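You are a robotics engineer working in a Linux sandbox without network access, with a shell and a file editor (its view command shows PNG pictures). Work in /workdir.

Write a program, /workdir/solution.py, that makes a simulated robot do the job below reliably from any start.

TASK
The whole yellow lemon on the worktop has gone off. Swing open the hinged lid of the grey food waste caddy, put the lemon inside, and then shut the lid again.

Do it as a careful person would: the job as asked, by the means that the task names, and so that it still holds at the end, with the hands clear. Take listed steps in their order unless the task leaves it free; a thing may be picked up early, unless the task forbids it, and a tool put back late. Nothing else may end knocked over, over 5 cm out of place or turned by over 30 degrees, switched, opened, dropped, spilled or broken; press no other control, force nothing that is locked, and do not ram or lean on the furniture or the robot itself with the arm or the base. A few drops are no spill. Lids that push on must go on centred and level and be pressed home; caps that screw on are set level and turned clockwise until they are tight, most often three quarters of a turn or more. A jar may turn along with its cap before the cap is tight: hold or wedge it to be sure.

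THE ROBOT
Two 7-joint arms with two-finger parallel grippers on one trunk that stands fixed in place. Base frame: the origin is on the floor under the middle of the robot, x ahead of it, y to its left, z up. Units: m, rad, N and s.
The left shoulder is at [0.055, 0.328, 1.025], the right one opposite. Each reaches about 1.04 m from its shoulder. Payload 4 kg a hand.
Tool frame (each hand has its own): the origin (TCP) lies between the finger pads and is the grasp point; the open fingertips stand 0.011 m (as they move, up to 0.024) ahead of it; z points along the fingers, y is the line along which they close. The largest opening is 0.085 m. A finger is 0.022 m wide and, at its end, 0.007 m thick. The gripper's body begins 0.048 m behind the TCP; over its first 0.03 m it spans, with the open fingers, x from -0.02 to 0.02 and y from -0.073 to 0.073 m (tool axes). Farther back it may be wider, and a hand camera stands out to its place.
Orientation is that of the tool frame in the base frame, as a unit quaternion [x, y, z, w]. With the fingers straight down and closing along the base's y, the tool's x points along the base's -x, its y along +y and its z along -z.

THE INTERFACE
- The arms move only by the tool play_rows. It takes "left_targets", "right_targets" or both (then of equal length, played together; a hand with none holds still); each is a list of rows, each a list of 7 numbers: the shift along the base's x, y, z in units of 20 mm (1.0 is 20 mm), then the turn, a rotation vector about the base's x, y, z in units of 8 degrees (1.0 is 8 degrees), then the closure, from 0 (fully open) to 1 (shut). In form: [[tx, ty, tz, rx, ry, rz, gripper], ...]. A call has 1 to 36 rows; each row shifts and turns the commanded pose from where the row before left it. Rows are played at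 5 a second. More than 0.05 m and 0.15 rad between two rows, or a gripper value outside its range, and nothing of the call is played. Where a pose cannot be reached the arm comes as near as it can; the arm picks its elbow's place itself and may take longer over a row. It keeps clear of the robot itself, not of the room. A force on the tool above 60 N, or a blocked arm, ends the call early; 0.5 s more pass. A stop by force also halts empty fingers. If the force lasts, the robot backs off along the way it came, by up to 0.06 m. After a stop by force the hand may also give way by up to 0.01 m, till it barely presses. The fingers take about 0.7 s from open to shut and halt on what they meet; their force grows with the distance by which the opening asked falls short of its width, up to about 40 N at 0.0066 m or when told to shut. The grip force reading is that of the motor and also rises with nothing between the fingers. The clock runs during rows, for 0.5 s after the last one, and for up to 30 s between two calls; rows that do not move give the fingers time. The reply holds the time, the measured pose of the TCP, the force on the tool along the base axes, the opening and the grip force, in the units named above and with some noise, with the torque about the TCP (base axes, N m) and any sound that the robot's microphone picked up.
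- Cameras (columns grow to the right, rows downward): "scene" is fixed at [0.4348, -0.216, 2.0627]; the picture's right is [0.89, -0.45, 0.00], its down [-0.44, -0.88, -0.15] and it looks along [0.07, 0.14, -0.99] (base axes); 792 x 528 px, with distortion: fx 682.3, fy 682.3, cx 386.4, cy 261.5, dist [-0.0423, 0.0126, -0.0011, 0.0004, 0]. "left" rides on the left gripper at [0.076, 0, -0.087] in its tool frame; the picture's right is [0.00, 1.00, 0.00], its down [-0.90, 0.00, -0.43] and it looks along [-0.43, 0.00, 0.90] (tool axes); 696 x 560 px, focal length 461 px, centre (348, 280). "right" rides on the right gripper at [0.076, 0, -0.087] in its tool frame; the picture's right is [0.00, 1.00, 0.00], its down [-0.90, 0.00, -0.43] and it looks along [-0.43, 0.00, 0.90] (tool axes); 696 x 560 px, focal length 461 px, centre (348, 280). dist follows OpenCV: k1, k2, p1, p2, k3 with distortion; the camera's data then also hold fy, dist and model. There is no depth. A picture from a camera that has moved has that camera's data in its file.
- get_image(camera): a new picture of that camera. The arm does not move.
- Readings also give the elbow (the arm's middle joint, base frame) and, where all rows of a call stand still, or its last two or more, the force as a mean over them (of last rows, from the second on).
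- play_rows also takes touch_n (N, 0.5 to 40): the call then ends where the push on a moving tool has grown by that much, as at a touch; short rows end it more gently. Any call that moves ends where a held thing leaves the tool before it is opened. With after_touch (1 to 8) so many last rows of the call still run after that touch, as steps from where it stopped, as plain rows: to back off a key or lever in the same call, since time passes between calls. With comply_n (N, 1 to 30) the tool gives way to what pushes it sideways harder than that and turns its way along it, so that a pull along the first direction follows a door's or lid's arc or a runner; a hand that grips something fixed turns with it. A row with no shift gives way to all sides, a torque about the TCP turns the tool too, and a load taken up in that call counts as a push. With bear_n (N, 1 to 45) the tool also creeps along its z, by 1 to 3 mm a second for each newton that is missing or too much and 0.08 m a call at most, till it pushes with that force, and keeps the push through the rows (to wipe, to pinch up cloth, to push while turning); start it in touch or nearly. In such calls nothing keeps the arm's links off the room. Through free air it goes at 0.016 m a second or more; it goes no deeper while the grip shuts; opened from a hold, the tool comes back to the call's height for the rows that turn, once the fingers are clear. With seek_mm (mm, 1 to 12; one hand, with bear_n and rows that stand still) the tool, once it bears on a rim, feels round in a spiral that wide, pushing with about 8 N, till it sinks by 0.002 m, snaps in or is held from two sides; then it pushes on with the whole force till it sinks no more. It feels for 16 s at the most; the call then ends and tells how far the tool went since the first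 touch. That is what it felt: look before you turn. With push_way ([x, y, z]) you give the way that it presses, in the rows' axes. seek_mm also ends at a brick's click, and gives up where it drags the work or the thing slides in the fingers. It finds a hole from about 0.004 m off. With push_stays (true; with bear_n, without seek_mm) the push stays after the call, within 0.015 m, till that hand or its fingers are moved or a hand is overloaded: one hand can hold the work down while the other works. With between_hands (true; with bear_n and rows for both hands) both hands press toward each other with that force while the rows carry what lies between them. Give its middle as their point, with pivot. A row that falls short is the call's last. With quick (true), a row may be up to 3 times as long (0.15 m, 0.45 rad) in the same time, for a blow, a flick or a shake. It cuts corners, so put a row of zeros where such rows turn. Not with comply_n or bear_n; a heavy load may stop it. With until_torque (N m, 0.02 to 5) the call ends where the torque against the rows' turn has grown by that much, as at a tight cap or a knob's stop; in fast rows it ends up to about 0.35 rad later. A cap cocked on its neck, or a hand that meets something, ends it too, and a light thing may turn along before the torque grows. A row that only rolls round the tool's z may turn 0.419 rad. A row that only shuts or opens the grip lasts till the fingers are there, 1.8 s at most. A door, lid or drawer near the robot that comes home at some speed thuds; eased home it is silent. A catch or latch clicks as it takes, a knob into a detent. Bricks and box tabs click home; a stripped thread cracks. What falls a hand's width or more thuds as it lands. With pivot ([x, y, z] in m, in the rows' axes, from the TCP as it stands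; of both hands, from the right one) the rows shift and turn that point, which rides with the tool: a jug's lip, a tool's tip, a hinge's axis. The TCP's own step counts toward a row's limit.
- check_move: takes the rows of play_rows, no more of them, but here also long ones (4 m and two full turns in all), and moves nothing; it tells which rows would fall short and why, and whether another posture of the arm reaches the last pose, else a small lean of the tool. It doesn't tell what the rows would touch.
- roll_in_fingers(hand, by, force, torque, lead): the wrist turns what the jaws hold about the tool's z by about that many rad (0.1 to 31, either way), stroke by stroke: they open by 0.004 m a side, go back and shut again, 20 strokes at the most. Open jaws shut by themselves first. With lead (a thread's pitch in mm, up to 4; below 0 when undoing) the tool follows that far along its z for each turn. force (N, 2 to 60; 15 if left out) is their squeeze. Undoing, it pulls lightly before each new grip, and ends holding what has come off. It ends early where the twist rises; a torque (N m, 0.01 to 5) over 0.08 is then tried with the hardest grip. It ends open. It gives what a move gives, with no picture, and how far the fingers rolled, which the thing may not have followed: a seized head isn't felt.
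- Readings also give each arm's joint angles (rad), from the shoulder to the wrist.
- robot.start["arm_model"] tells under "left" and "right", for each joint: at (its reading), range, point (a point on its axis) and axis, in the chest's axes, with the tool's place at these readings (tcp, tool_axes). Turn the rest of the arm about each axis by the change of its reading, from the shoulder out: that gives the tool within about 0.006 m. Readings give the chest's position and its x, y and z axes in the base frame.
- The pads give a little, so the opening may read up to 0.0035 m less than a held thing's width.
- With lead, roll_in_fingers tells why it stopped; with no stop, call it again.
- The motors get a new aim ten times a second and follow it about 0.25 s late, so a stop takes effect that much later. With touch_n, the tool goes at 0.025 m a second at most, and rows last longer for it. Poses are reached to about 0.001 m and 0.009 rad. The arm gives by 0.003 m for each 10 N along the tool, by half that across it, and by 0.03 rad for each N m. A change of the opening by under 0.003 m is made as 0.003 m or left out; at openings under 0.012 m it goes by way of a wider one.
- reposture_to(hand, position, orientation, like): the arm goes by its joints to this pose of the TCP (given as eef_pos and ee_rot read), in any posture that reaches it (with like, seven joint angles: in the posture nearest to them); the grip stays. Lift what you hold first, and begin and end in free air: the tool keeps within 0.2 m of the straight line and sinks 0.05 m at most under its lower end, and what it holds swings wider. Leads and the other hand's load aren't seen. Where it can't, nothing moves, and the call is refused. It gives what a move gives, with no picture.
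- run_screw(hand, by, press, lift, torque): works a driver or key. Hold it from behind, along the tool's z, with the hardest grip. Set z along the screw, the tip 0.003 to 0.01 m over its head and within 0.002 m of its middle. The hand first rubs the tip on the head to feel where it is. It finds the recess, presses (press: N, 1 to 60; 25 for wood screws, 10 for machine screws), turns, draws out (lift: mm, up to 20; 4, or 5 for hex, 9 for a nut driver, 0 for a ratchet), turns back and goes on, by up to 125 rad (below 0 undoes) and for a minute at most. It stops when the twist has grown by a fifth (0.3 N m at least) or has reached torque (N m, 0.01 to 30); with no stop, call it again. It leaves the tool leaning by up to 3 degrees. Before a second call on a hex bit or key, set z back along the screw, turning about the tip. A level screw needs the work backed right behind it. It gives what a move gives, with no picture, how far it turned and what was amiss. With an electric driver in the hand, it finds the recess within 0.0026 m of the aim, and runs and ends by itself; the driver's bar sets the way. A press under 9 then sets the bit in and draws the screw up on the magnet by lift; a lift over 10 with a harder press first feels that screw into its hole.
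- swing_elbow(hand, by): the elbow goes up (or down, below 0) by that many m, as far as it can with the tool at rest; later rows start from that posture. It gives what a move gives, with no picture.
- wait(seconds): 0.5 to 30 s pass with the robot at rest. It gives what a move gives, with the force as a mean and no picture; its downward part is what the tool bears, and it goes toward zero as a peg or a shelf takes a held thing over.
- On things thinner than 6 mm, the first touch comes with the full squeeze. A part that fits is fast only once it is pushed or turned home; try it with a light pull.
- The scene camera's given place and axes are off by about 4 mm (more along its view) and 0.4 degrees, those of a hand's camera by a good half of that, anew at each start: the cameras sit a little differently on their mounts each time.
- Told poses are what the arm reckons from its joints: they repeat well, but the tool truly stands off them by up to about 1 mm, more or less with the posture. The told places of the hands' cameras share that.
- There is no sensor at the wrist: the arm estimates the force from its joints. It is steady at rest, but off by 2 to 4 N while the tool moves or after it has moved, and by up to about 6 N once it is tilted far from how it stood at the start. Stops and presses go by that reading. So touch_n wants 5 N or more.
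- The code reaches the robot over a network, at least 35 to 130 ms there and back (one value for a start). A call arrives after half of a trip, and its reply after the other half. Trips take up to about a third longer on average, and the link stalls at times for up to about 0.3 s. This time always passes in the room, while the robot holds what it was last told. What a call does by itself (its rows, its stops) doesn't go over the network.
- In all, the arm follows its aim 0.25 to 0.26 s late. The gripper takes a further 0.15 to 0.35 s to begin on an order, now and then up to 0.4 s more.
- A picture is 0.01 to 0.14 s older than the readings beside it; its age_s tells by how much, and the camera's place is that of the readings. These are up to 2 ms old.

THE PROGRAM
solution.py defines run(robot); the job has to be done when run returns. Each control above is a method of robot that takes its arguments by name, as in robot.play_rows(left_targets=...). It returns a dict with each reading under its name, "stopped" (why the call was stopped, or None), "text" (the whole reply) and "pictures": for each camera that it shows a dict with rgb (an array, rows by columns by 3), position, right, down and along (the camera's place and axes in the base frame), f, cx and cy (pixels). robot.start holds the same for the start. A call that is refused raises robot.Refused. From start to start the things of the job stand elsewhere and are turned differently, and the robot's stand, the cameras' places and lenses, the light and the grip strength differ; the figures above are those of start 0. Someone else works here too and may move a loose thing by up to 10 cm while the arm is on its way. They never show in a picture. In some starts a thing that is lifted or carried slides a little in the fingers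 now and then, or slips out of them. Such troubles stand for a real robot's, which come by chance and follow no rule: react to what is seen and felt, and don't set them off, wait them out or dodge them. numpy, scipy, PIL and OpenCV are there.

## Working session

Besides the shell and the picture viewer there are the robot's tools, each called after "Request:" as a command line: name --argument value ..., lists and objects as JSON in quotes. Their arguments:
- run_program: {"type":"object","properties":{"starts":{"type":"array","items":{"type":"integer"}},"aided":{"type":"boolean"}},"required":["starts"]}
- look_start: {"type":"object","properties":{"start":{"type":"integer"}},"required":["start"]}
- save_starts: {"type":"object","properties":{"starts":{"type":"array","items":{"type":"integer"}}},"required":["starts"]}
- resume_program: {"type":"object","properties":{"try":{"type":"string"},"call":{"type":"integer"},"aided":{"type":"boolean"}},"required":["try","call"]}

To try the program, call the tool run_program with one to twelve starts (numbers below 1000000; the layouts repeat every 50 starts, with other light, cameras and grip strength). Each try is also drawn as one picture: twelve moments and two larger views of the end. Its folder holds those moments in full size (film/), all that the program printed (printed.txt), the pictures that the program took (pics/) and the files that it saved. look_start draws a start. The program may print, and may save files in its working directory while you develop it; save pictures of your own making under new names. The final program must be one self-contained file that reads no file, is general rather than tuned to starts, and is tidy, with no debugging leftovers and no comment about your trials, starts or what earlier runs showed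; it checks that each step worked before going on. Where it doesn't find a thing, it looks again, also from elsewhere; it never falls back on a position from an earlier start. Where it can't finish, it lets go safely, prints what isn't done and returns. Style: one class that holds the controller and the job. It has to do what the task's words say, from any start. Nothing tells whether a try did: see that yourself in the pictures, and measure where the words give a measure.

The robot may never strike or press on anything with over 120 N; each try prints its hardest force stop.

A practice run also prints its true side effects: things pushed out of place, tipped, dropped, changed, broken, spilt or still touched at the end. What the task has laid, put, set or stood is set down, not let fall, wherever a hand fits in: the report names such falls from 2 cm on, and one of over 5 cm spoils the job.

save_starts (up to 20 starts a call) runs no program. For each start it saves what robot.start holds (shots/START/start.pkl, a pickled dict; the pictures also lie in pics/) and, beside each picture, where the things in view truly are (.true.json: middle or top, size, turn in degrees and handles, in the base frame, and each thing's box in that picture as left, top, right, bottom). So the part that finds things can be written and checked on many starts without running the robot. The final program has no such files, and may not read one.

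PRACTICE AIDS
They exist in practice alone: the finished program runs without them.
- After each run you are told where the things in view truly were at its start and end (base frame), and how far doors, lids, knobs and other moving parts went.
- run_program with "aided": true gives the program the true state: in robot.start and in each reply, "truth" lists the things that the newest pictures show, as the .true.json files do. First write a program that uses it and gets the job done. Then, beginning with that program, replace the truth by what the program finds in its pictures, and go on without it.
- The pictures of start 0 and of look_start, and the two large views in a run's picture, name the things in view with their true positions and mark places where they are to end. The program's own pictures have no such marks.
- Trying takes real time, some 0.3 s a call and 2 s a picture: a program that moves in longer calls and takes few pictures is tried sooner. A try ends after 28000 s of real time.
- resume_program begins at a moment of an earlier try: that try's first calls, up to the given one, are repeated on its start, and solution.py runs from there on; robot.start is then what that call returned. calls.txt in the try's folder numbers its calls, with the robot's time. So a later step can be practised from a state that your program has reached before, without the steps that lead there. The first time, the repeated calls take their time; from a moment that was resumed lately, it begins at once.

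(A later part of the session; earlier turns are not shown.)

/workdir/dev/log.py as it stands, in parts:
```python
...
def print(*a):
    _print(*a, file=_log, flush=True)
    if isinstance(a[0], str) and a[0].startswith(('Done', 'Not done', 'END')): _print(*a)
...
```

```bash
cd /workdir && cp dev/main.py dev/main_v14.py && cp dev/main.py solution.py; grep -E '!!|##|confirm False|swing False|NO ROUTE|PICK .* False|PUT .* False|survey inf' runs/059_*/log.txt | cut -c1-200; echo; grep -H "route" runs/059_*/log.txt | awk '{print $NF,$0}' | sort -n | head -5 | cut -c1-100; grep -H "PUT" runs/059_*/log.txt | cut -c1-120; grep -H set_down runs/059_*/log.txt | cut -c1-120
```

```text
runs/059_start2/log.txt: 43.0 confirm False score 0.11 true [0.616 0.138] lid -0 xy err [ 33. -77.] tab err(u,s,n) [76.1 43.1  0.9]
runs/059_start2/log.txt: 47.8 swing False
runs/059_start27/log.txt: 38.5 confirm False score 0.08 true [ 0.714 -0.415] lid -0 xy err [-66.  59.] tab err(u,s,n) [51.7 82.2  1.5]
runs/059_start27/log.txt: 43.4 swing False
runs/059_start30/log.txt: 41.5 confirm False score 0.24 true [ 0.61 -0.02] lid -0 xy err [ 31. -40.] tab err(u,s,n) [38.6 37.5  0.8]
runs/059_start30/log.txt: 46.3 swing False

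1 runs/059_start2/log.txt:133.9 route left 4.00 gap 1
16 runs/059_start138/log.txt: 86.0 route right 1.53 gap 16
25 runs/059_start20/log.txt: 90.0 route right 1.22 gap 25
29 runs/059_start138/log.txt: 75.8 route right 0.11 gap 29
30 runs/059_start138/log.txt: 67.7 route right 0.06 gap 30
runs/059_start138/log.txt:113.9 PUT right True [0.658, -0.269, 0.932] true [ 0.67  -0.277] lid 108 xy err [0. 0.] tab er
runs/059_start14/log.txt:113.1 PUT right True [0.531, -0.253, 0.932] true [ 0.557 -0.26 ] lid 108 xy err [0. 1.] tab err
runs/059_start2/log.txt:163.4 PUT left True [0.569, 0.145, 0.932] true [0.616 0.146] lid 108 xy err [-1. -1.] tab err(u,
runs/059_start20/log.txt:118.0 PUT right True [0.638, -0.09, 0.932] true [ 0.643 -0.112] lid 108 xy err [1. 1.] tab err(
runs/059_start27/log.txt:150.0 PUT right True [0.692, -0.41, 0.932] true [ 0.707 -0.424] lid 108 xy err [-0.  2.] tab er
runs/059_start28/log.txt:114.4 PUT right True [0.651, -0.295, 0.932] true [ 0.658 -0.291] lid 108 xy err [-1.  1.] tab e
runs/059_start30/log.txt:152.7 PUT left True [0.596, -0.018, 0.932] true [ 0.61  -0.011] lid 108 xy err [-0. -0.] tab er
runs/059_start41/log.txt:102.6 PUT right True [0.451, -0.528, 0.932] true [ 0.456 -0.555] lid 108 xy err [-1.  1.] tab e
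runs/059_start444/log.txt:126.4 PUT left True [0.618, -0.041, 0.932] true [ 0.617 -0.043] lid 108 xy err [1. 0.] tab err
runs/059_start47/log.txt:109.0 PUT right True [0.509, -0.386, 0.932] true [ 0.516 -0.399] lid 108 xy err [-0. -0.] tab e
runs/059_start7/log.txt:123.2 PUT right True [0.413, -0.51, 0.933] true [ 0.42  -0.531] lid 108 xy err [ 0. -0.] tab err
runs/059_start8/log.txt:108.8 PUT right True [0.677, -0.242, 0.932] true [ 0.691 -0.257] lid 108 xy err [1. 0.] tab err(
runs/059_start138/log.txt:107.6 set_down [ 0.661 -0.268  0.956] [ 0.662 -0.268  0.939] tilt 5
runs/059_start14/log.txt:107.2 set_down [ 0.537 -0.256  0.952] [ 0.536 -0.256  0.936] tilt 0
runs/059_start2/log.txt:157.4 set_down [0.597 0.151 0.95 ] [0.597 0.15  0.944] tilt 2
runs/059_start20/log.txt:111.8 set_down [ 0.638 -0.095  0.955] [ 0.638 -0.094  0.938] tilt 4
runs/059_start27/log.txt:143.8 set_down [ 0.703 -0.423  0.953] [ 0.703 -0.424  0.943] tilt 3
runs/059_start28/log.txt:108.1 set_down [ 0.662 -0.297  0.954] [ 0.662 -0.297  0.942] tilt 24
runs/059_start30/log.txt:146.7 set_down [ 0.596 -0.016  0.956] [ 0.597 -0.016  0.939] tilt 9
runs/059_start41/log.txt: 96.7 set_down [ 0.454 -0.532  0.952] [ 0.454 -0.533  0.939] tilt 1
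runs/059_start444/log.txt:120.2 set_down [ 0.616 -0.041  0.956] [ 0.617 -0.041  0.939] tilt 7
runs/059_start47/log.txt:102.9 set_down [ 0.517 -0.39   0.956] [ 0.517 -0.39   0.939] tilt 10
runs/059_start7/log.txt:116.7 set_down [ 0.413 -0.514  0.953] [ 0.414 -0.514  0.939] tilt 0
runs/059_start8/log.txt:102.6 set_down [ 0.689 -0.244  0.955] [ 0.689 -0.244  0.938] tilt 8
```

```bash
cd /workdir && cmp solution.py dev/main_v14.py && (OMP_NUM_THREADS=1 nohup python dev/kin.py 100 170 real 2,44,20,38,14,26,41 > /tmp/kin_close.txt 2>&1 &) ; echo ok
```

```text
ok
```

Request:
run_program --starts '[494,502,511,523,531,534,538,546,549,565,576,592]'

```text
start 494: the program ran to its end; ended at 192 s after 73 calls; force stops 0; side effects: none; picture: runs/060_start494/film.png
truly, at the start (base frame, m): food waste caddy lid middle [0.613, -0.05, 1.095], turned to -0.0 degrees (shut 0.0, open 108.0); lemon middle [0.618, 0.213, 0.928]; food waste caddy middle [0.613, -0.049, 0.994], turned -28.0 degrees; food waste caddy handle middle [0.658, 0.033, 1.053], turned to -94.0 degrees (shut -94.0, open 94.0)
truly, at the end (base frame, m): food waste caddy lid middle [0.614, -0.046, 1.095], turned to -0.0 degrees (shut 0.0, open 108.0); lemon middle [0.617, -0.051, 0.932]; food waste caddy middle [0.614, -0.045, 0.994], turned -29.0 degrees
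truly, parts that move: food waste caddy lid turns from 0 (shut) to 108 (open) degrees: -0 at the start, -0 to 108 on the way, -0 at the end; food waste caddy handle turns from -94 (shut) to 94 (open) degrees: -94 at the start, -94 to -94 on the way, -94 at the end; pause button slides from 3 (shut) to 0 (open) mm: -0 at the start, -0 to -0 on the way, -0 at the end; spray rocker turns from 12 (shut) to 0 (open) degrees: 0 at the start, 0 to 0 on the way, 0 at the end; spray head slides from 0 (shut) to 150 (open) mm: -0 at the start, -0 to -0 on the way, -0 at the end; tap spout turns from -29 (shut) to 75 (open) degrees: -29.3 at the start, -29.3 to -29.3 on the way, -29.3 at the end; strainer knob slides from 0 (shut) to 4 (open) mm: 0 at the start, 0 to 0 on the way, 0 at the end
Done: the lemon lies in the caddy and the lid is shut.

start 502: the program ran to its end; ended at 236 s after 90 calls; force stops 0; side effects: none; picture: runs/060_start502/film.png
truly, at the start (base frame, m): food waste caddy lid middle [0.649, 0.057, 1.095], turned to -0.0 degrees (shut 0.0, open 108.0); lemon middle [0.606, 0.3, 0.928]; food waste caddy middle [0.649, 0.058, 0.994], turned -3.0 degrees; food waste caddy handle middle [0.654, 0.152, 1.053], turned to -94.0 degrees (shut -94.0, open 94.0)
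truly, at the end (base frame, m): food waste caddy lid middle [0.646, 0.144, 1.095], turned to -0.0 degrees (shut 0.0, open 108.0); lemon middle [0.638, 0.158, 0.932]; food waste caddy middle [0.646, 0.145, 0.994], turned -3.0 degrees
truly, parts that move: food waste caddy lid turns from 0 (shut) to 108 (open) degrees: -0 at the start, -0 to 108 on the way, -0 at the end; food waste caddy handle turns from -94 (shut) to 94 (open) degrees: -94 at the start, -94 to -93.9 on the way, -94 at the end; pause button slides from 3 (shut) to 0 (open) mm: -0 at the start, -0 to -0 on the way, -0 at the end; spray rocker turns from 12 (shut) to 0 (open) degrees: 0 at the start, 0 to 0 on the way, 0 at the end; spray head slides from 0 (shut) to 150 (open) mm: -0 at the start, -0 to -0 on the way, -0 at the end; strainer knob slides from 0 (shut) to 4 (open) mm: 0 at the start, 0 to 0 on the way, 0 at the end
Done: the lemon lies in the caddy and the lid is shut.

start 511: the program ran to its end; ended at 178 s after 70 calls; force stops 0; side effects: none; picture: runs/060_start511/film.png
truly, at the start (base frame, m): food waste caddy lid middle [0.568, -0.121, 1.095], turned to -0.0 degrees (shut 0.0, open 108.0); lemon middle [0.607, 0.331, 0.928]; food waste caddy middle [0.569, -0.12, 0.994], turned -49.0 degrees; food waste caddy handle middle [0.64, -0.059, 1.053], turned to -94.0 degrees (shut -94.0, open 94.0)
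truly, at the end (base frame, m): food waste caddy lid middle [0.573, -0.118, 1.095], turned to -0.0 degrees (shut 0.0, open 108.0); lemon middle [0.595, -0.123, 0.932]; food waste caddy middle [0.574, -0.117, 0.994], turned -50.0 degrees
truly, parts that move: food waste caddy lid turns from 0 (shut) to 108 (open) degrees: -0 at the start, -0 to 108 on the way, -0 at the end; food waste caddy handle turns from -94 (shut) to 94 (open) degrees: -94 at the start, -94 to -94 on the way, -94 at the end; pause button slides from 3 (shut) to 0 (open) mm: -0 at the start, -0 to -0 on the way, -0 at the end; spray rocker turns from 12 (shut) to 0 (open) degrees: 0 at the start, 0 to 0 on the way, 0 at the end; spray head slides from 0 (shut) to 150 (open) mm: -0 at the start, -0 to -0 on the way, -0 at the end; tap spout turns from -29 (shut) to 75 (open) degrees: -29.3 at the start, -29.3 to -29.3 on the way, -29.3 at the end; toaster browning dial turns from 0 (shut) to 250 (open) degrees: 100 at the start, 100 to 100 on the way, 100 at the end
Done: the lemon lies in the caddy and the lid is shut.

start 523: the program ran to its end; ended at 185 s after 71 calls; force stops 0; side effects: none; picture: runs/060_start523/film.png
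truly, at the start (base frame, m): food waste caddy lid middle [0.709, -0.222, 1.095], turned to -0.0 degrees (shut 0.0, open 108.0); lemon middle [0.737, 0.393, 0.928]; food waste caddy middle [0.71, -0.222, 0.994], turned -65.0 degrees
truly, at the end (base frame, m): food waste caddy lid middle [0.711, -0.216, 1.095], turned to -0.0 degrees (shut 0.0, open 108.0); lemon middle [0.756, -0.252, 0.934]; food waste caddy middle [0.712, -0.216, 0.994], turned -64.0 degrees
truly, parts that move: food waste caddy lid turns from 0 (shut) to 108 (open) degrees: -0 at the start, -0 to 108 on the way, -0 at the end; food waste caddy handle turns from -94 (shut) to 94 (open) degrees: -94 at the start, -94 to -94 on the way, -94 at the end; spray rocker turns from 12 (shut) to 0 (open) degrees: 0 at the start, 0 to 0 on the way, 0 at the end; spray head slides from 0 (shut) to 150 (open) mm: -0 at the start, -0 to -0 on the way, -0 at the end; tap spout turns from -29 (shut) to 75 (open) degrees: -29.3 at the start, -29.3 to -29.3 on the way, -29.3 at the end; pause button slides from 3 (shut) to 0 (open) mm: -0 at the start, -0 to -0 on the way, -0 at the end; toaster browning dial turns from 0 (shut) to 250 (open) degrees: 100 at the start, 100 to 100 on the way, 100 at the end
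Done: the lemon lies in the caddy and the lid is shut.

start 531: the program ran to its end; ended at 194 s after 77 calls; force stops 0; side effects: none; picture: runs/060_start531/film.png
truly, at the start (base frame, m): food waste caddy lid middle [0.678, 0.024, 1.095], turned to -0.0 degrees (shut 0.0, open 108.0); lemon middle [0.777, 0.399, 0.928]; food waste caddy middle [0.678, 0.023, 0.994], turned 157.0 degrees; food waste caddy handle middle [0.642, -0.063, 1.053], turned to -94.0 degrees (shut -94.0, open 94.0)
truly, at the end (base frame, m): food waste caddy lid middle [0.674, 0.023, 1.095], turned to -0.0 degrees (shut 0.0, open 108.0); lemon middle [0.68, 0.017, 0.932]; food waste caddy middle [0.673, 0.022, 0.994], turned 158.0 degrees
truly, parts that move: food waste caddy lid turns from 0 (shut) to 108 (open) degrees: -0 at the start, -0 to 108 on the way, -0 at the end; food waste caddy handle turns from -94 (shut) to 94 (open) degrees: -94 at the start, -94 to -94 on the way, -94 at the end; spray rocker turns from 12 (shut) to 0 (open) degrees: 0 at the start, 0 to 0 on the way, 0 at the end; spray head slides from 0 (shut) to 150 (open) mm: -0 at the start, -0 to -0 on the way, -0 at the end; pause button slides from 3 (shut) to 0 (open) mm: -0 at the start, -0 to -0 on the way, -0 at the end; tap spout turns from -29 (shut) to 75 (open) degrees: -29.3 at the start, -29.3 to -29.3 on the way, -29.3 at the end
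Done: the lemon lies in the caddy and the lid is shut.

start 534: the program ran to its end; ended at 222 s after 89 calls; force stops 0; side effects: none; picture: runs/060_start534/film.png
truly, at the start (base frame, m): food waste caddy lid middle [0.649, -0.269, 1.095], turned to -0.0 degrees (shut 0.0, open 108.0); lemon middle [0.694, 0.409, 0.928]; food waste caddy middle [0.65, -0.269, 0.994], turned -102.0 degrees; food waste caddy handle middle [0.742, -0.288, 1.053], turned to -94.0 degrees (shut -94.0, open 94.0)
truly, at the end (base frame, m): food waste caddy lid middle [0.651, -0.27, 1.095], turned to -0.0 degrees (shut 0.0, open 108.0); lemon middle [0.639, -0.296, 0.932]; food waste caddy middle [0.652, -0.27, 0.994], turned -101.0 degrees
truly, parts that move: food waste caddy lid turns from 0 (shut) to 108 (open) degrees: -0 at the start, -0 to 108 on the way, -0 at the end; food waste caddy handle turns from -94 (shut) to 94 (open) degrees: -94 at the start, -94 to -94 on the way, -94 at the end; top drawer slides from 0 (shut) to 475 (open) mm: 0 at the start, 0 to 0 on the way, 0 at the end; strainer knob slides from 0 (shut) to 4 (open) mm: 0 at the start, 0 to 0 on the way, 0 at the end
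Done: the lemon lies in the caddy and the lid is shut.

start 538: the program ran to its end; ended at 164 s after 69 calls; force stops 0; side effects: none; picture: runs/060_start538/film.png
truly, at the start (base frame, m): food waste caddy lid middle [0.672, -0.281, 1.095], turned to -0.0 degrees (shut 0.0, open 108.0); lemon middle [0.687, -0.048, 0.928]; food waste caddy middle [0.671, -0.28, 0.994], turned 37.0 degrees; food waste caddy handle middle [0.614, -0.205, 1.053], turned to -94.0 degrees (shut -94.0, open 94.0)
truly, at the end (base frame, m): food waste caddy lid middle [0.672, -0.282, 1.095], turned to -0.0 degrees (shut 0.0, open 108.0); food waste caddy middle [0.671, -0.281, 0.994], turned 37.0 degrees
truly, parts that move: food waste caddy lid turns from 0 (shut) to 108 (open) degrees: -0 at the start, -0 to 108 on the way, -0 at the end; food waste caddy handle turns from -94 (shut) to 94 (open) degrees: -94 at the start, -94 to -94 on the way, -94 at the end
Done: the lemon lies in the caddy and the lid is shut.

start 546: the program ran to its end; ended at 163 s after 68 calls; force stops 0; side effects: none; picture: runs/060_start546/film.png
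truly, at the start (base frame, m): food waste caddy lid middle [0.605, -0.162, 1.095], turned to -0.0 degrees (shut 0.0, open 108.0); lemon middle [0.847, 0.124, 0.928]; food waste caddy middle [0.604, -0.161, 0.994], turned 48.0 degrees; food waste caddy handle middle [0.534, -0.098, 1.053], turned to -94.0 degrees (shut -94.0, open 94.0); sponge middle [0.697, -0.47, 0.914]; greasy plate middle [0.442, -0.682, 0.91], turned -135.0 degrees
truly, at the end (base frame, m): food waste caddy lid middle [0.602, -0.162, 1.095], turned to -0.0 degrees (shut 0.0, open 108.0); food waste caddy middle [0.602, -0.162, 0.994], turned 48.0 degrees; dish cloth middle [0.11, -0.797, 0.901], its own corners [[0.111, -0.601, 0.901], [-0.08, -0.788, 0.902], [0.106, -0.984, 0.901], [0.297, -0.797, 0.903]], 100% lying open; tall glass middle [0.269, -0.933, 0.975], turned -135.0 degrees; tumbler middle [0.343, -0.852, 0.946], turned -135.0 degrees; greasy plate middle [0.442, -0.682, 0.91], turned -135.0 degrees
truly, parts that move: food waste caddy lid turns from 0 (shut) to 108 (open) degrees: -0 at the start, -0 to 108 on the way, -0 at the end; food waste caddy handle turns from -94 (shut) to 94 (open) degrees: -94 at the start, -94 to -94 on the way, -94 at the end; spray rocker turns from 12 (shut) to 0 (open) degrees: 0 at the start, 0 to 0 on the way, 0 at the end; spray head slides from 0 (shut) to 150 (open) mm: -0 at the start, -0 to -0 on the way, -0 at the end; pause button slides from 3 (shut) to 0 (open) mm: -0 at the start, -0 to -0 on the way, -0 at the end
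Done: the lemon lies in the caddy and the lid is shut.

start 549: the program ran to its end; ended at 213 s after 86 calls; force stops 0; side effects: none; picture: runs/060_start549/film.png
truly, at the start (base frame, m): food waste caddy lid middle [0.645, -0.342, 1.095], turned to -0.0 degrees (shut 0.0, open 108.0); lemon middle [0.594, 0.346, 0.928]; food waste caddy middle [0.645, -0.341, 0.994], turned 1.0 degrees; food waste caddy handle middle [0.643, -0.247, 1.053], turned to -94.0 degrees (shut -94.0, open 94.0)
truly, at the end (base frame, m): food waste caddy lid middle [0.6, -0.278, 1.095], turned to -0.0 degrees (shut 0.0, open 108.0); lemon middle [0.647, -0.293, 0.933]; food waste caddy middle [0.6, -0.277, 0.994], turned -3.0 degrees
truly, parts that move: food waste caddy lid turns from 0 (shut) to 108 (open) degrees: -0 at the start, -0 to 108 on the way, -0 at the end; food waste caddy handle turns from -94 (shut) to 94 (open) degrees: -94 at the start, -94 to -94 on the way, -94 at the end; spray rocker turns from 12 (shut) to 0 (open) degrees: 0 at the start, 0 to 0 on the way, 0 at the end; spray head slides from 0 (shut) to 150 (open) mm: -0 at the start, -0 to -0 on the way, -0 at the end
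Done: the lemon lies in the caddy and the lid is shut.

start 565: the program ran to its end; ended at 194 s after 87 calls; force stops 0; side effects: none; picture: runs/060_start565/film.png
truly, at the start (base frame, m): food waste caddy lid middle [0.555, -0.265, 1.095], turned to -0.0 degrees (shut 0.0, open 108.0); lemon middle [0.503, 0.32, 0.928]; food waste caddy middle [0.555, -0.264, 0.994], turned 22.0 degrees; food waste caddy handle middle [0.519, -0.177, 1.053], turned to -94.0 degrees (shut -94.0, open 94.0)
truly, at the end (base frame, m): food waste caddy lid middle [0.57, -0.21, 1.095], turned to -0.0 degrees (shut 0.0, open 108.0); lemon middle [0.55, -0.241, 0.932]
truly, parts that move: food waste caddy lid turns from 0 (shut) to 108 (open) degrees: -0 at the start, -0 to 108 on the way, -0 at the end; food waste caddy handle turns from -94 (shut) to 94 (open) degrees: -94 at the start, -94 to -94 on the way, -94 at the end; pause button slides from 3 (shut) to 0 (open) mm: -0 at the start, -0 to -0 on the way, -0 at the end; spray rocker turns from 12 (shut) to 0 (open) degrees: 0 at the start, 0 to 0 on the way, 0 at the end; spray head slides from 0 (shut) to 150 (open) mm: -0 at the start, -0 to -0 on the way, -0 at the end; tap spout turns from -29 (shut) to 75 (open) degrees: -29.3 at the start, -29.3 to -29.3 on the way, -29.3 at the end
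Done: the lemon lies in the caddy and the lid is shut.

start 576: the program ran to its end; ended at 220 s after 84 calls; force stops 0; side effects: none; picture: runs/060_start576/film.png
truly, at the start (base frame, m): food waste caddy lid middle [0.691, -0.221, 1.096], turned to -0.0 degrees (shut 0.0, open 108.0); lemon middle [0.592, 0.04, 0.928]; food waste caddy middle [0.691, -0.221, 0.995], turned 94.0 degrees; food waste caddy handle middle [0.597, -0.227, 1.053], turned to -94.0 degrees (shut -94.0, open 94.0)
truly, at the end (base frame, m): food waste caddy lid middle [0.652, -0.186, 1.095], turned to -0.0 degrees (shut 0.0, open 108.0); lemon middle [0.678, -0.218, 0.932]; food waste caddy middle [0.651, -0.186, 0.994], turned 97.0 degrees
truly, parts that move: food waste caddy lid turns from 0 (shut) to 108 (open) degrees: -0 at the start, -0 to 108 on the way, -0 at the end; food waste caddy handle turns from -94 (shut) to 94 (open) degrees: -94 at the start, -94 to -94 on the way, -94 at the end; pause button slides from 3 (shut) to 0 (open) mm: -0 at the start, -0 to -0 on the way, -0 at the end; spray head slides from 0 (shut) to 150 (open) mm: -0 at the start, -0 to -0 on the way, -0 at the end; spray rocker turns from 12 (shut) to 0 (open) degrees: 0 at the start, 0 to 0 on the way, 0 at the end; tap spout turns from -29 (shut) to 75 (open) degrees: -29.3 at the start, -29.3 to -29.3 on the way, -29.3 at the end; tap lever turns from 0 (shut) to 24 (open) degrees: 0 at the start, 0 to 0 on the way, 0 at the end; tap temperature collar turns from 0 (shut) to 80 (open) degrees: 0 at the start, 0 to 0 on the way, 0 at the end
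Done: the lemon lies in the caddy and the lid is shut.

start 592: the program ran to its end; ended at 177 s after 71 calls; force stops 0; side effects: none; picture: runs/060_start592/film.png
truly, at the start (base frame, m): food waste caddy lid middle [0.651, -0.08, 1.095], turned to -0.0 degrees (shut 0.0, open 108.0); lemon middle [0.609, 0.218, 0.928]; food waste caddy middle [0.65, -0.08, 0.994], turned 112.0 degrees; food waste caddy handle middle [0.563, -0.114, 1.053], turned to -94.0 degrees (shut -94.0, open 94.0)
truly, at the end (base frame, m): food waste caddy lid middle [0.648, -0.083, 1.095], turned to -0.0 degrees (shut 0.0, open 108.0); lemon middle [0.665, -0.088, 0.932]; food waste caddy middle [0.647, -0.084, 0.994], turned 112.0 degrees
truly, parts that move: food waste caddy lid turns from 0 (shut) to 108 (open) degrees: -0 at the start, -0 to 108 on the way, -0 at the end; food waste caddy handle turns from -94 (shut) to 94 (open) degrees: -94 at the start, -94 to -94 on the way, -94 at the end; spray rocker turns from 12 (shut) to 0 (open) degrees: 0 at the start, 0 to 0 on the way, 0 at the end; pause button slides from 3 (shut) to 0 (open) mm: -0 at the start, -0 to -0 on the way, -0 at the end; spray head slides from 0 (shut) to 150 (open) mm: -0 at the start, -0 to -0 on the way, -0 at the end; tap spout turns from -29 (shut) to 75 (open) degrees: -29.3 at the start, -29.3 to -29.3 on the way, -29.3 at the end
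Done: the lemon lies in the caddy and the lid is shut.
```

```bash
cd /workdir && cat dev/proof.py; cat /tmp/kin_close.txt | cut -c1-260
```

```text
import sys, glob, os, cv2, numpy as np
def yellow(im):
    b,g,r=np.moveaxis(im.astype(np.float32),-1,0)
    return ((g-b-np.abs(r-g))/(np.maximum(r,g)+15)>0.36).sum()
tiles=[]
for d in sorted(glob.glob('runs/%s_start*'%sys.argv[1])):
    pics=sorted(glob.glob(d+'/pics/*.png'))
    # hand picture after release: the 7th hand picture from the end (then 5 tab looks and 1 check)
    hands=[p for p in pics if 'scene' not in p]
    a=cv2.imread(hands[-7]); b=cv2.imread([p for p in pics if 'scene' in p][-1])
    a=cv2.resize(a,(250,200)); b=cv2.resize(b,(300,200))
    t=np.hstack([a,b]); cv2.putText(t,d.split('start')[1]+' '+os.path.basename(hands[-7]),(3,15),0,.5,(0,255,0),1)
    tiles.append(t)
while len(tiles)%3: tiles.append(np.zeros_like(tiles[0]))
cv2.imwrite('dev/proof_%s.png'%sys.argv[1],np.vstack([np.hstack(tiles[i:i+3]) for i in range(0,len(tiles),3)]))
124 L26 lemon caddy [ 0.69 -0.22]    4 lemon [0.59 0.04]   {'l hand follow<set_down<put_in<bin_lemon': -7, 'l hand grip<set_down<put_in<bin_lemon': -7}
131 L26 caddy caddy [ 0.65 -0.29]   -5 lemon [0.59 0.04]  {'FALL 11': 1} {'l hand follow<set_down<put_in<bin_lemon': -7, 'l hand grip<set_down<put_in<bin_lemon': -7, 'l hand follow<put_in<bin_lemon': -3}
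152 L26 lemon caddy [ 0.69 -0.22]    4 lemon [0.59 0.04]   {'l hand follow<set_down<put_in<bin_lemon': -7, 'l hand grip<set_down<put_in<bin_lemon': -7, 'l hand follow<put_in<bin_lemon': -3}
156 L20 lemon caddy [ 0.65 -0.12]  -49 lemon [0.57 0.08]   {'r hand follow<pick_lemon<bin_lemon': -3}
```

```bash
cd /workdir && sed -i 's/hands\[-7\]/hands[-8]/g' dev/proof.py && python dev/proof.py 060 && python - <<'EOF'
import glob,cv2,numpy as np
ps=sorted(p for p in glob.glob('/workdir/runs/060_start502/pics/*.png') if 'scene' not in p)
print([p[-13:-4] for p in ps])
ims=[cv2.resize(cv2.imread(p),(412,330)) for p in ps[-12:-8]]
a=cv2.imread('/workdir/dev/proof_060.png'); b=np.hstack(ims); b=cv2.resize(b,(a.shape[1],330))
cv2.imwrite('/workdir/dev/z.png',np.vstack([a,b]))
EOF
```

```text
['/000_left', '000_right', '011_right', '015_right', '017_right', '019_right', '030_right', '034_right', '036_right', '038_right', '041_right', '043_right', '056_right', '/063_left', '/065_left', '/074_left', '/083_left', '089_right', '091_right', '093_right', '095_right', '097_right', '100_right', '111_right']
```

View /workdir/dev/z.png

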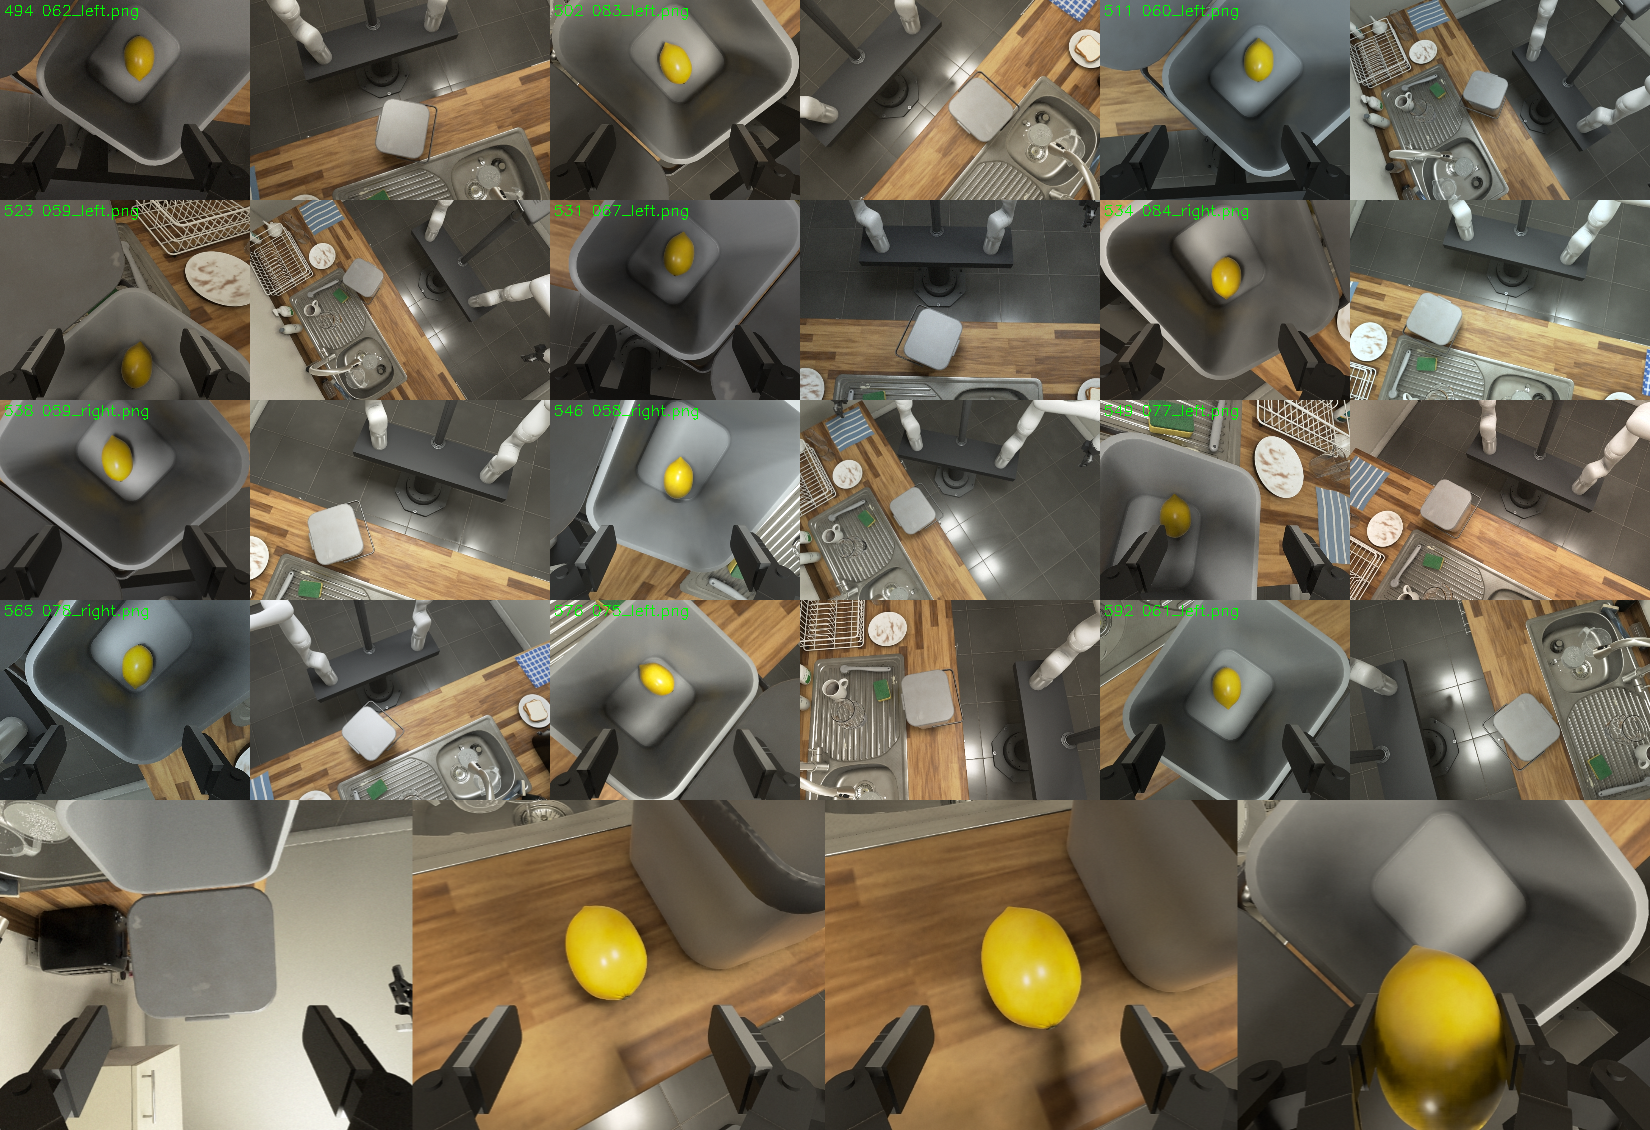

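Request:
run_program --starts '[600,601,603,604,605,606,609,610,612,613,616,617]'

```text
start 600: the program ran to its end; ended at 183 s after 72 calls; force stops 0; side effects: none; picture: runs/061_start600/film.png
truly, at the start (base frame, m): food waste caddy lid middle [0.578, -0.186, 1.095], turned to -0.0 degrees (shut 0.0, open 108.0); lemon middle [0.528, 0.049, 0.928]; food waste caddy middle [0.577, -0.186, 0.994], turned 118.0 degrees; food waste caddy handle middle [0.494, -0.23, 1.053], turned to -94.0 degrees (shut -94.0, open 94.0)
truly, at the end (base frame, m): food waste caddy lid middle [0.577, -0.185, 1.095], turned to -0.0 degrees (shut 0.0, open 108.0); lemon middle [0.593, -0.185, 0.932]; food waste caddy middle [0.576, -0.185, 0.994], turned 119.0 degrees
truly, parts that move: food waste caddy lid turns from 0 (shut) to 108 (open) degrees: -0 at the start, -0 to 108 on the way, -0 at the end; food waste caddy handle turns from -94 (shut) to 94 (open) degrees: -94 at the start, -94 to -94 on the way, -94 at the end
Done: the lemon lies in the caddy and the lid is shut.

start 601: the program ran to its end; ended at 167 s after 72 calls; force stops 0; side effects: none; picture: runs/061_start601/film.png
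truly, at the start (base frame, m): food waste caddy lid middle [0.71, -0.321, 1.095], turned to -0.0 degrees (shut 0.0, open 108.0); lemon middle [0.617, 0.178, 0.928]; food waste caddy middle [0.71, -0.32, 0.994], turned 7.0 degrees; food waste caddy handle middle [0.698, -0.227, 1.053], turned to -94.0 degrees (shut -94.0, open 94.0)
truly, at the end (base frame, m): food waste caddy lid middle [0.707, -0.318, 1.095], turned to -0.0 degrees (shut 0.0, open 108.0); lemon middle [0.734, -0.292, 0.932]; food waste caddy middle [0.707, -0.317, 0.994], turned 7.0 degrees
truly, parts that move: food waste caddy lid turns from 0 (shut) to 108 (open) degrees: -0 at the start, -0 to 108 on the way, -0 at the end; food waste caddy handle turns from -94 (shut) to 94 (open) degrees: -94 at the start, -94 to -94 on the way, -94 at the end
Done: the lemon lies in the caddy and the lid is shut.

start 603: the program ran to its end; ended at 182 s after 71 calls; force stops 0; side effects: none; picture: runs/061_start603/film.png
truly, at the start (base frame, m): food waste caddy lid middle [0.603, -0.206, 1.095], turned to -0.0 degrees (shut 0.0, open 108.0); lemon middle [0.715, 0.252, 0.928]; food waste caddy middle [0.604, -0.206, 0.994], turned -65.0 degrees; food waste caddy handle middle [0.689, -0.167, 1.053], turned to -94.0 degrees (shut -94.0, open 94.0)
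truly, at the end (base frame, m): food waste caddy lid middle [0.605, -0.207, 1.095], turned to -0.0 degrees (shut 0.0, open 108.0); lemon middle [0.637, -0.224, 0.932]; food waste caddy middle [0.606, -0.206, 0.994], turned -66.0 degrees
truly, parts that move: food waste caddy lid turns from 0 (shut) to 108 (open) degrees: -0 at the start, -0 to 108 on the way, -0 at the end; food waste caddy handle turns from -94 (shut) to 94 (open) degrees: -94 at the start, -94 to -94 on the way, -94 at the end; pause button slides from 3 (shut) to 0 (open) mm: -0 at the start, -0 to -0 on the way, -0 at the end; spray rocker turns from 12 (shut) to 0 (open) degrees: 0 at the start, 0 to 0 on the way, 0 at the end; spray head slides from 0 (shut) to 150 (open) mm: -0 at the start, -0 to -0 on the way, -0 at the end; tap spout turns from -29 (shut) to 75 (open) degrees: -29.3 at the start, -29.3 to -29.3 on the way, -29.3 at the end
Done: the lemon lies in the caddy and the lid is shut.

start 604: the program ran to its end; ended at 163 s after 68 calls; force stops 0; side effects: none; picture: runs/061_start604/film.png
truly, at the start (base frame, m): food waste caddy lid middle [0.662, -0.244, 1.095], turned to -0.0 degrees (shut 0.0, open 108.0); lemon middle [0.725, 0.184, 0.928]; food waste caddy middle [0.663, -0.243, 0.994], turned -45.0 degrees; food waste caddy handle middle [0.729, -0.177, 1.053], turned to -94.0 degrees (shut -94.0, open 94.0)
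truly, at the end (base frame, m): food waste caddy lid middle [0.663, -0.242, 1.096], turned to -0.0 degrees (shut 0.0, open 108.0); lemon middle [0.632, -0.229, 0.933]; food waste caddy middle [0.665, -0.243, 0.995], turned -47.0 degrees
truly, parts that move: food waste caddy lid turns from 0 (shut) to 108 (open) degrees: -0 at the start, -0 to 108 on the way, -0 at the end; food waste caddy handle turns from -94 (shut) to 94 (open) degrees: -94 at the start, -94 to -94 on the way, -94 at the end; tap spout turns from -29 (shut) to 75 (open) degrees: -29.3 at the start, -29.3 to -29.3 on the way, -29.3 at the end; strainer knob slides from 0 (shut) to 4 (open) mm: 0 at the start, 0 to 0 on the way, 0 at the end
Done: the lemon lies in the caddy and the lid is shut.

start 605: the program ran to its end; ended at 197 s after 83 calls; force stops 0; side effects: none; picture: runs/061_start605/film.png
truly, at the start (base frame, m): food waste caddy lid middle [0.584, -0.307, 1.095], turned to -0.0 degrees (shut 0.0, open 108.0); lemon middle [0.538, 0.221, 0.928]; food waste caddy middle [0.583, -0.306, 0.994], turned 31.0 degrees; food waste caddy handle middle [0.534, -0.226, 1.053], turned to -94.0 degrees (shut -94.0, open 94.0)
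truly, at the end (base frame, m): food waste caddy lid middle [0.588, -0.247, 1.095], turned to -0.0 degrees (shut 0.0, open 108.0); lemon middle [0.573, -0.275, 0.932]; food waste caddy middle [0.587, -0.246, 0.994], turned 30.0 degrees
truly, parts that move: food waste caddy lid turns from 0 (shut) to 108 (open) degrees: -0 at the start, -0 to 108 on the way, -0 at the end; food waste caddy handle turns from -94 (shut) to 94 (open) degrees: -94 at the start, -94 to -94 on the way, -94 at the end
Done: the lemon lies in the caddy and the lid is shut.

start 606: the program ran to its end; ended at 176 s after 72 calls; force stops 0; side effects: none; picture: runs/061_start606/film.png
truly, at the start (base frame, m): food waste caddy lid middle [0.606, -0.361, 1.095], turned to -0.0 degrees (shut 0.0, open 108.0); lemon middle [0.601, 0.109, 0.928]; food waste caddy middle [0.607, -0.362, 0.994], turned -127.0 degrees; food waste caddy handle middle [0.682, -0.418, 1.053], turned to -94.0 degrees (shut -94.0, open 94.0)
truly, at the end (base frame, m): food waste caddy lid middle [0.609, -0.363, 1.095], turned to -0.0 degrees (shut 0.0, open 108.0); lemon middle [0.622, -0.335, 0.932]; food waste caddy middle [0.61, -0.364, 0.994], turned -127.0 degrees
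truly, parts that move: food waste caddy lid turns from 0 (shut) to 108 (open) degrees: -0 at the start, -0 to 108 on the way, -0 at the end; food waste caddy handle turns from -94 (shut) to 94 (open) degrees: -94 at the start, -94 to -94 on the way, -94 at the end; spray rocker turns from 12 (shut) to 0 (open) degrees: 0 at the start, 0 to 0 on the way, 0 at the end; spray head slides from 0 (shut) to 150 (open) mm: -0 at the start, -0 to -0 on the way, -0 at the end; pause button slides from 3 (shut) to 0 (open) mm: -0 at the start, -0 to -0 on the way, -0 at the end
Done: the lemon lies in the caddy and the lid is shut.

start 609: the program ran to its end; ended at 166 s after 72 calls; force stops 0; side effects: none; picture: runs/061_start609/film.png
truly, at the start (base frame, m): food waste caddy lid middle [0.672, -0.411, 1.096], turned to -0.0 degrees (shut 0.0, open 108.0); lemon middle [0.632, 0.069, 0.928]; food waste caddy middle [0.673, -0.41, 0.995], turned 7.0 degrees; food waste caddy handle middle [0.661, -0.317, 1.054], turned to -94.0 degrees (shut -94.0, open 94.0)
truly, at the end (base frame, m): food waste caddy lid middle [0.67, -0.41, 1.095], turned to -0.0 degrees (shut 0.0, open 108.0); lemon middle [0.653, -0.395, 0.932]; food waste caddy middle [0.67, -0.409, 0.994], turned 7.0 degrees
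truly, parts that move: food waste caddy lid turns from 0 (shut) to 108 (open) degrees: -0 at the start, -0 to 108 on the way, -0 at the end; food waste caddy handle turns from -94 (shut) to 94 (open) degrees: -94 at the start, -94 to -94 on the way, -94 at the end; pause button slides from 3 (shut) to 0 (open) mm: -0 at the start, -0 to -0 on the way, -0 at the end; spray rocker turns from 12 (shut) to 0 (open) degrees: 0 at the start, 0 to 0 on the way, 0 at the end; spray head slides from 0 (shut) to 150 (open) mm: -0 at the start, -0 to -0 on the way, -0 at the end
Done: the lemon lies in the caddy and the lid is shut.

start 610: the program ran to its end; ended at 197 s after 76 calls; force stops 0; side effects: none; picture: runs/061_start610/film.png
truly, at the start (base frame, m): food waste caddy lid middle [0.616, -0.091, 1.096], turned to -0.0 degrees (shut 0.0, open 108.0); lemon middle [0.553, 0.35, 0.928]; food waste caddy middle [0.618, -0.091, 0.995], turned -127.0 degrees; food waste caddy handle middle [0.692, -0.148, 1.054], turned to -94.0 degrees (shut -94.0, open 94.0)
truly, at the end (base frame, m): food waste caddy lid middle [0.617, -0.095, 1.097], turned to -0.0 degrees (shut 0.0, open 108.0); lemon middle [0.641, -0.115, 0.933]; food waste caddy middle [0.618, -0.094, 0.995], turned -127.0 degrees
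truly, parts that move: food waste caddy lid turns from 0 (shut) to 108 (open) degrees: -0 at the start, -0 to 108 on the way, -0 at the end; food waste caddy handle turns from -94 (shut) to 94 (open) degrees: -94 at the start, -94 to -94 on the way, -94 at the end; spray rocker turns from 12 (shut) to 0 (open) degrees: 0 at the start, 0 to 0 on the way, 0 at the end; pause button slides from 3 (shut) to 0 (open) mm: -0 at the start, -0 to -0 on the way, -0 at the end; spray head slides from 0 (shut) to 150 (open) mm: -0 at the start, -0 to -0 on the way, -0 at the end; tap spout turns from -29 (shut) to 75 (open) degrees: -29.3 at the start, -29.3 to -29.3 on the way, -29.3 at the end; toaster browning dial turns from 0 (shut) to 250 (open) degrees: 100 at the start, 100 to 100 on the way, 100 at the end; strainer knob slides from 0 (shut) to 4 (open) mm: 0 at the start, 0 to 0 on the way, 0 at the end
Done: the lemon lies in the caddy and the lid is shut.

start 612: the program ran to its end; ended at 165 s after 68 calls; force stops 0; side effects: none; picture: runs/061_start612/film.png
truly, at the start (base frame, m): food waste caddy lid middle [0.586, -0.25, 1.095], turned to -0.0 degrees (shut 0.0, open 108.0); lemon middle [0.492, 0.137, 0.928]; food waste caddy middle [0.586, -0.249, 0.994], turned 28.0 degrees; food waste caddy handle middle [0.541, -0.167, 1.053], turned to -94.0 degrees (shut -94.0, open 94.0)
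truly, at the end (base frame, m): food waste caddy lid middle [0.585, -0.247, 1.095], turned to -0.0 degrees (shut 0.0, open 108.0); lemon middle [0.578, -0.242, 0.932]; food waste caddy middle [0.585, -0.246, 0.994], turned 28.0 degrees
truly, parts that move: food waste caddy lid turns from 0 (shut) to 108 (open) degrees: -0 at the start, -0 to 108 on the way, -0 at the end; food waste caddy handle turns from -94 (shut) to 94 (open) degrees: -94 at the start, -94 to -94 on the way, -94 at the end; spray rocker turns from 12 (shut) to 0 (open) degrees: 0 at the start, 0 to 0 on the way, 0 at the end; spray head slides from 0 (shut) to 150 (open) mm: -0 at the start, -0 to -0 on the way, -0 at the end; pause button slides from 3 (shut) to 0 (open) mm: -0 at the start, -0 to -0 on the way, -0 at the end
Done: the lemon lies in the caddy and the lid is shut.

start 613: the program ran to its end; ended at 178 s after 72 calls; force stops 0; side effects: none; picture: runs/061_start613/film.png
truly, at the start (base frame, m): food waste caddy lid middle [0.633, -0.195, 1.095], turned to -0.0 degrees (shut 0.0, open 108.0); lemon middle [0.651, 0.268, 0.928]; food waste caddy middle [0.632, -0.196, 0.994], turned 138.0 degrees; food waste caddy handle middle [0.569, -0.265, 1.053], turned to -94.0 degrees (shut -94.0, open 94.0)
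truly, at the end (base frame, m): food waste caddy lid middle [0.634, -0.198, 1.095], turned to -0.0 degrees (shut 0.0, open 108.0); lemon middle [0.665, -0.212, 0.932]; food waste caddy middle [0.633, -0.199, 0.994], turned 138.0 degrees
truly, parts that move: food waste caddy lid turns from 0 (shut) to 108 (open) degrees: -0 at the start, -0 to 108 on the way, -0 at the end; food waste caddy handle turns from -94 (shut) to 94 (open) degrees: -94 at the start, -94 to -94 on the way, -94 at the end; strainer knob slides from 0 (shut) to 4 (open) mm: 0 at the start, 0 to 0 on the way, 0 at the end
Done: the lemon lies in the caddy and the lid is shut.

start 616: the program ran to its end; ended at 186 s after 71 calls; force stops 0; side effects: none; picture: runs/061_start616/film.png
truly, at the start (base frame, m): food waste caddy lid middle [0.655, -0.069, 1.095], turned to -0.0 degrees (shut 0.0, open 108.0); lemon middle [0.683, 0.112, 0.928]; food waste caddy middle [0.654, -0.069, 0.994], turned 98.0 degrees; food waste caddy handle middle [0.561, -0.083, 1.053], turned to -94.0 degrees (shut -94.0, open 94.0)
truly, at the end (base frame, m): food waste caddy lid middle [0.651, -0.069, 1.095], turned to -0.0 degrees (shut 0.0, open 108.0); lemon middle [0.674, -0.078, 0.932]; food waste caddy middle [0.651, -0.069, 0.994], turned 99.0 degrees
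truly, parts that move: food waste caddy lid turns from 0 (shut) to 108 (open) degrees: -0 at the start, -0 to 108 on the way, -0 at the end; food waste caddy handle turns from -94 (shut) to 94 (open) degrees: -94 at the start, -94 to -94 on the way, -94 at the end; spray rocker turns from 12 (shut) to 0 (open) degrees: 0 at the start, 0 to 0 on the way, 0 at the end; pause button slides from 3 (shut) to 0 (open) mm: -0 at the start, -0 to -0 on the way, -0 at the end; spray head slides from 0 (shut) to 150 (open) mm: -0 at the start, -0 to -0 on the way, -0 at the end; tap spout turns from -29 (shut) to 75 (open) degrees: -29.3 at the start, -29.3 to -29.3 on the way, -29.3 at the end; strainer knob slides from 0 (shut) to 4 (open) mm: 0 at the start, 0 to 0 on the way, 0 at the end
Done: the lemon lies in the caddy and the lid is shut.

start 617: the program ran to its end; ended at 163 s after 68 calls; force stops 0; side effects: none; picture: runs/061_start617/film.png
truly, at the start (base frame, m): food waste caddy lid middle [0.645, -0.15, 1.095], turned to -0.0 degrees (shut 0.0, open 108.0); lemon middle [0.619, 0.309, 0.928]; food waste caddy middle [0.644, -0.15, 0.994], turned 78.0 degrees; food waste caddy handle middle [0.553, -0.13, 1.053], turned to -94.0 degrees (shut -94.0, open 94.0)
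truly, at the end (base frame, m): food waste caddy lid middle [0.641, -0.148, 1.095], turned to -0.0 degrees (shut 0.0, open 108.0); lemon middle [0.661, -0.139, 0.932]
truly, parts that move: food waste caddy lid turns from 0 (shut) to 108 (open) degrees: -0 at the start, -0 to 108 on the way, -0 at the end; food waste caddy handle turns from -94 (shut) to 94 (open) degrees: -94 at the start, -94 to -94 on the way, -94 at the end
Done: the lemon lies in the caddy and the lid is shut.
```

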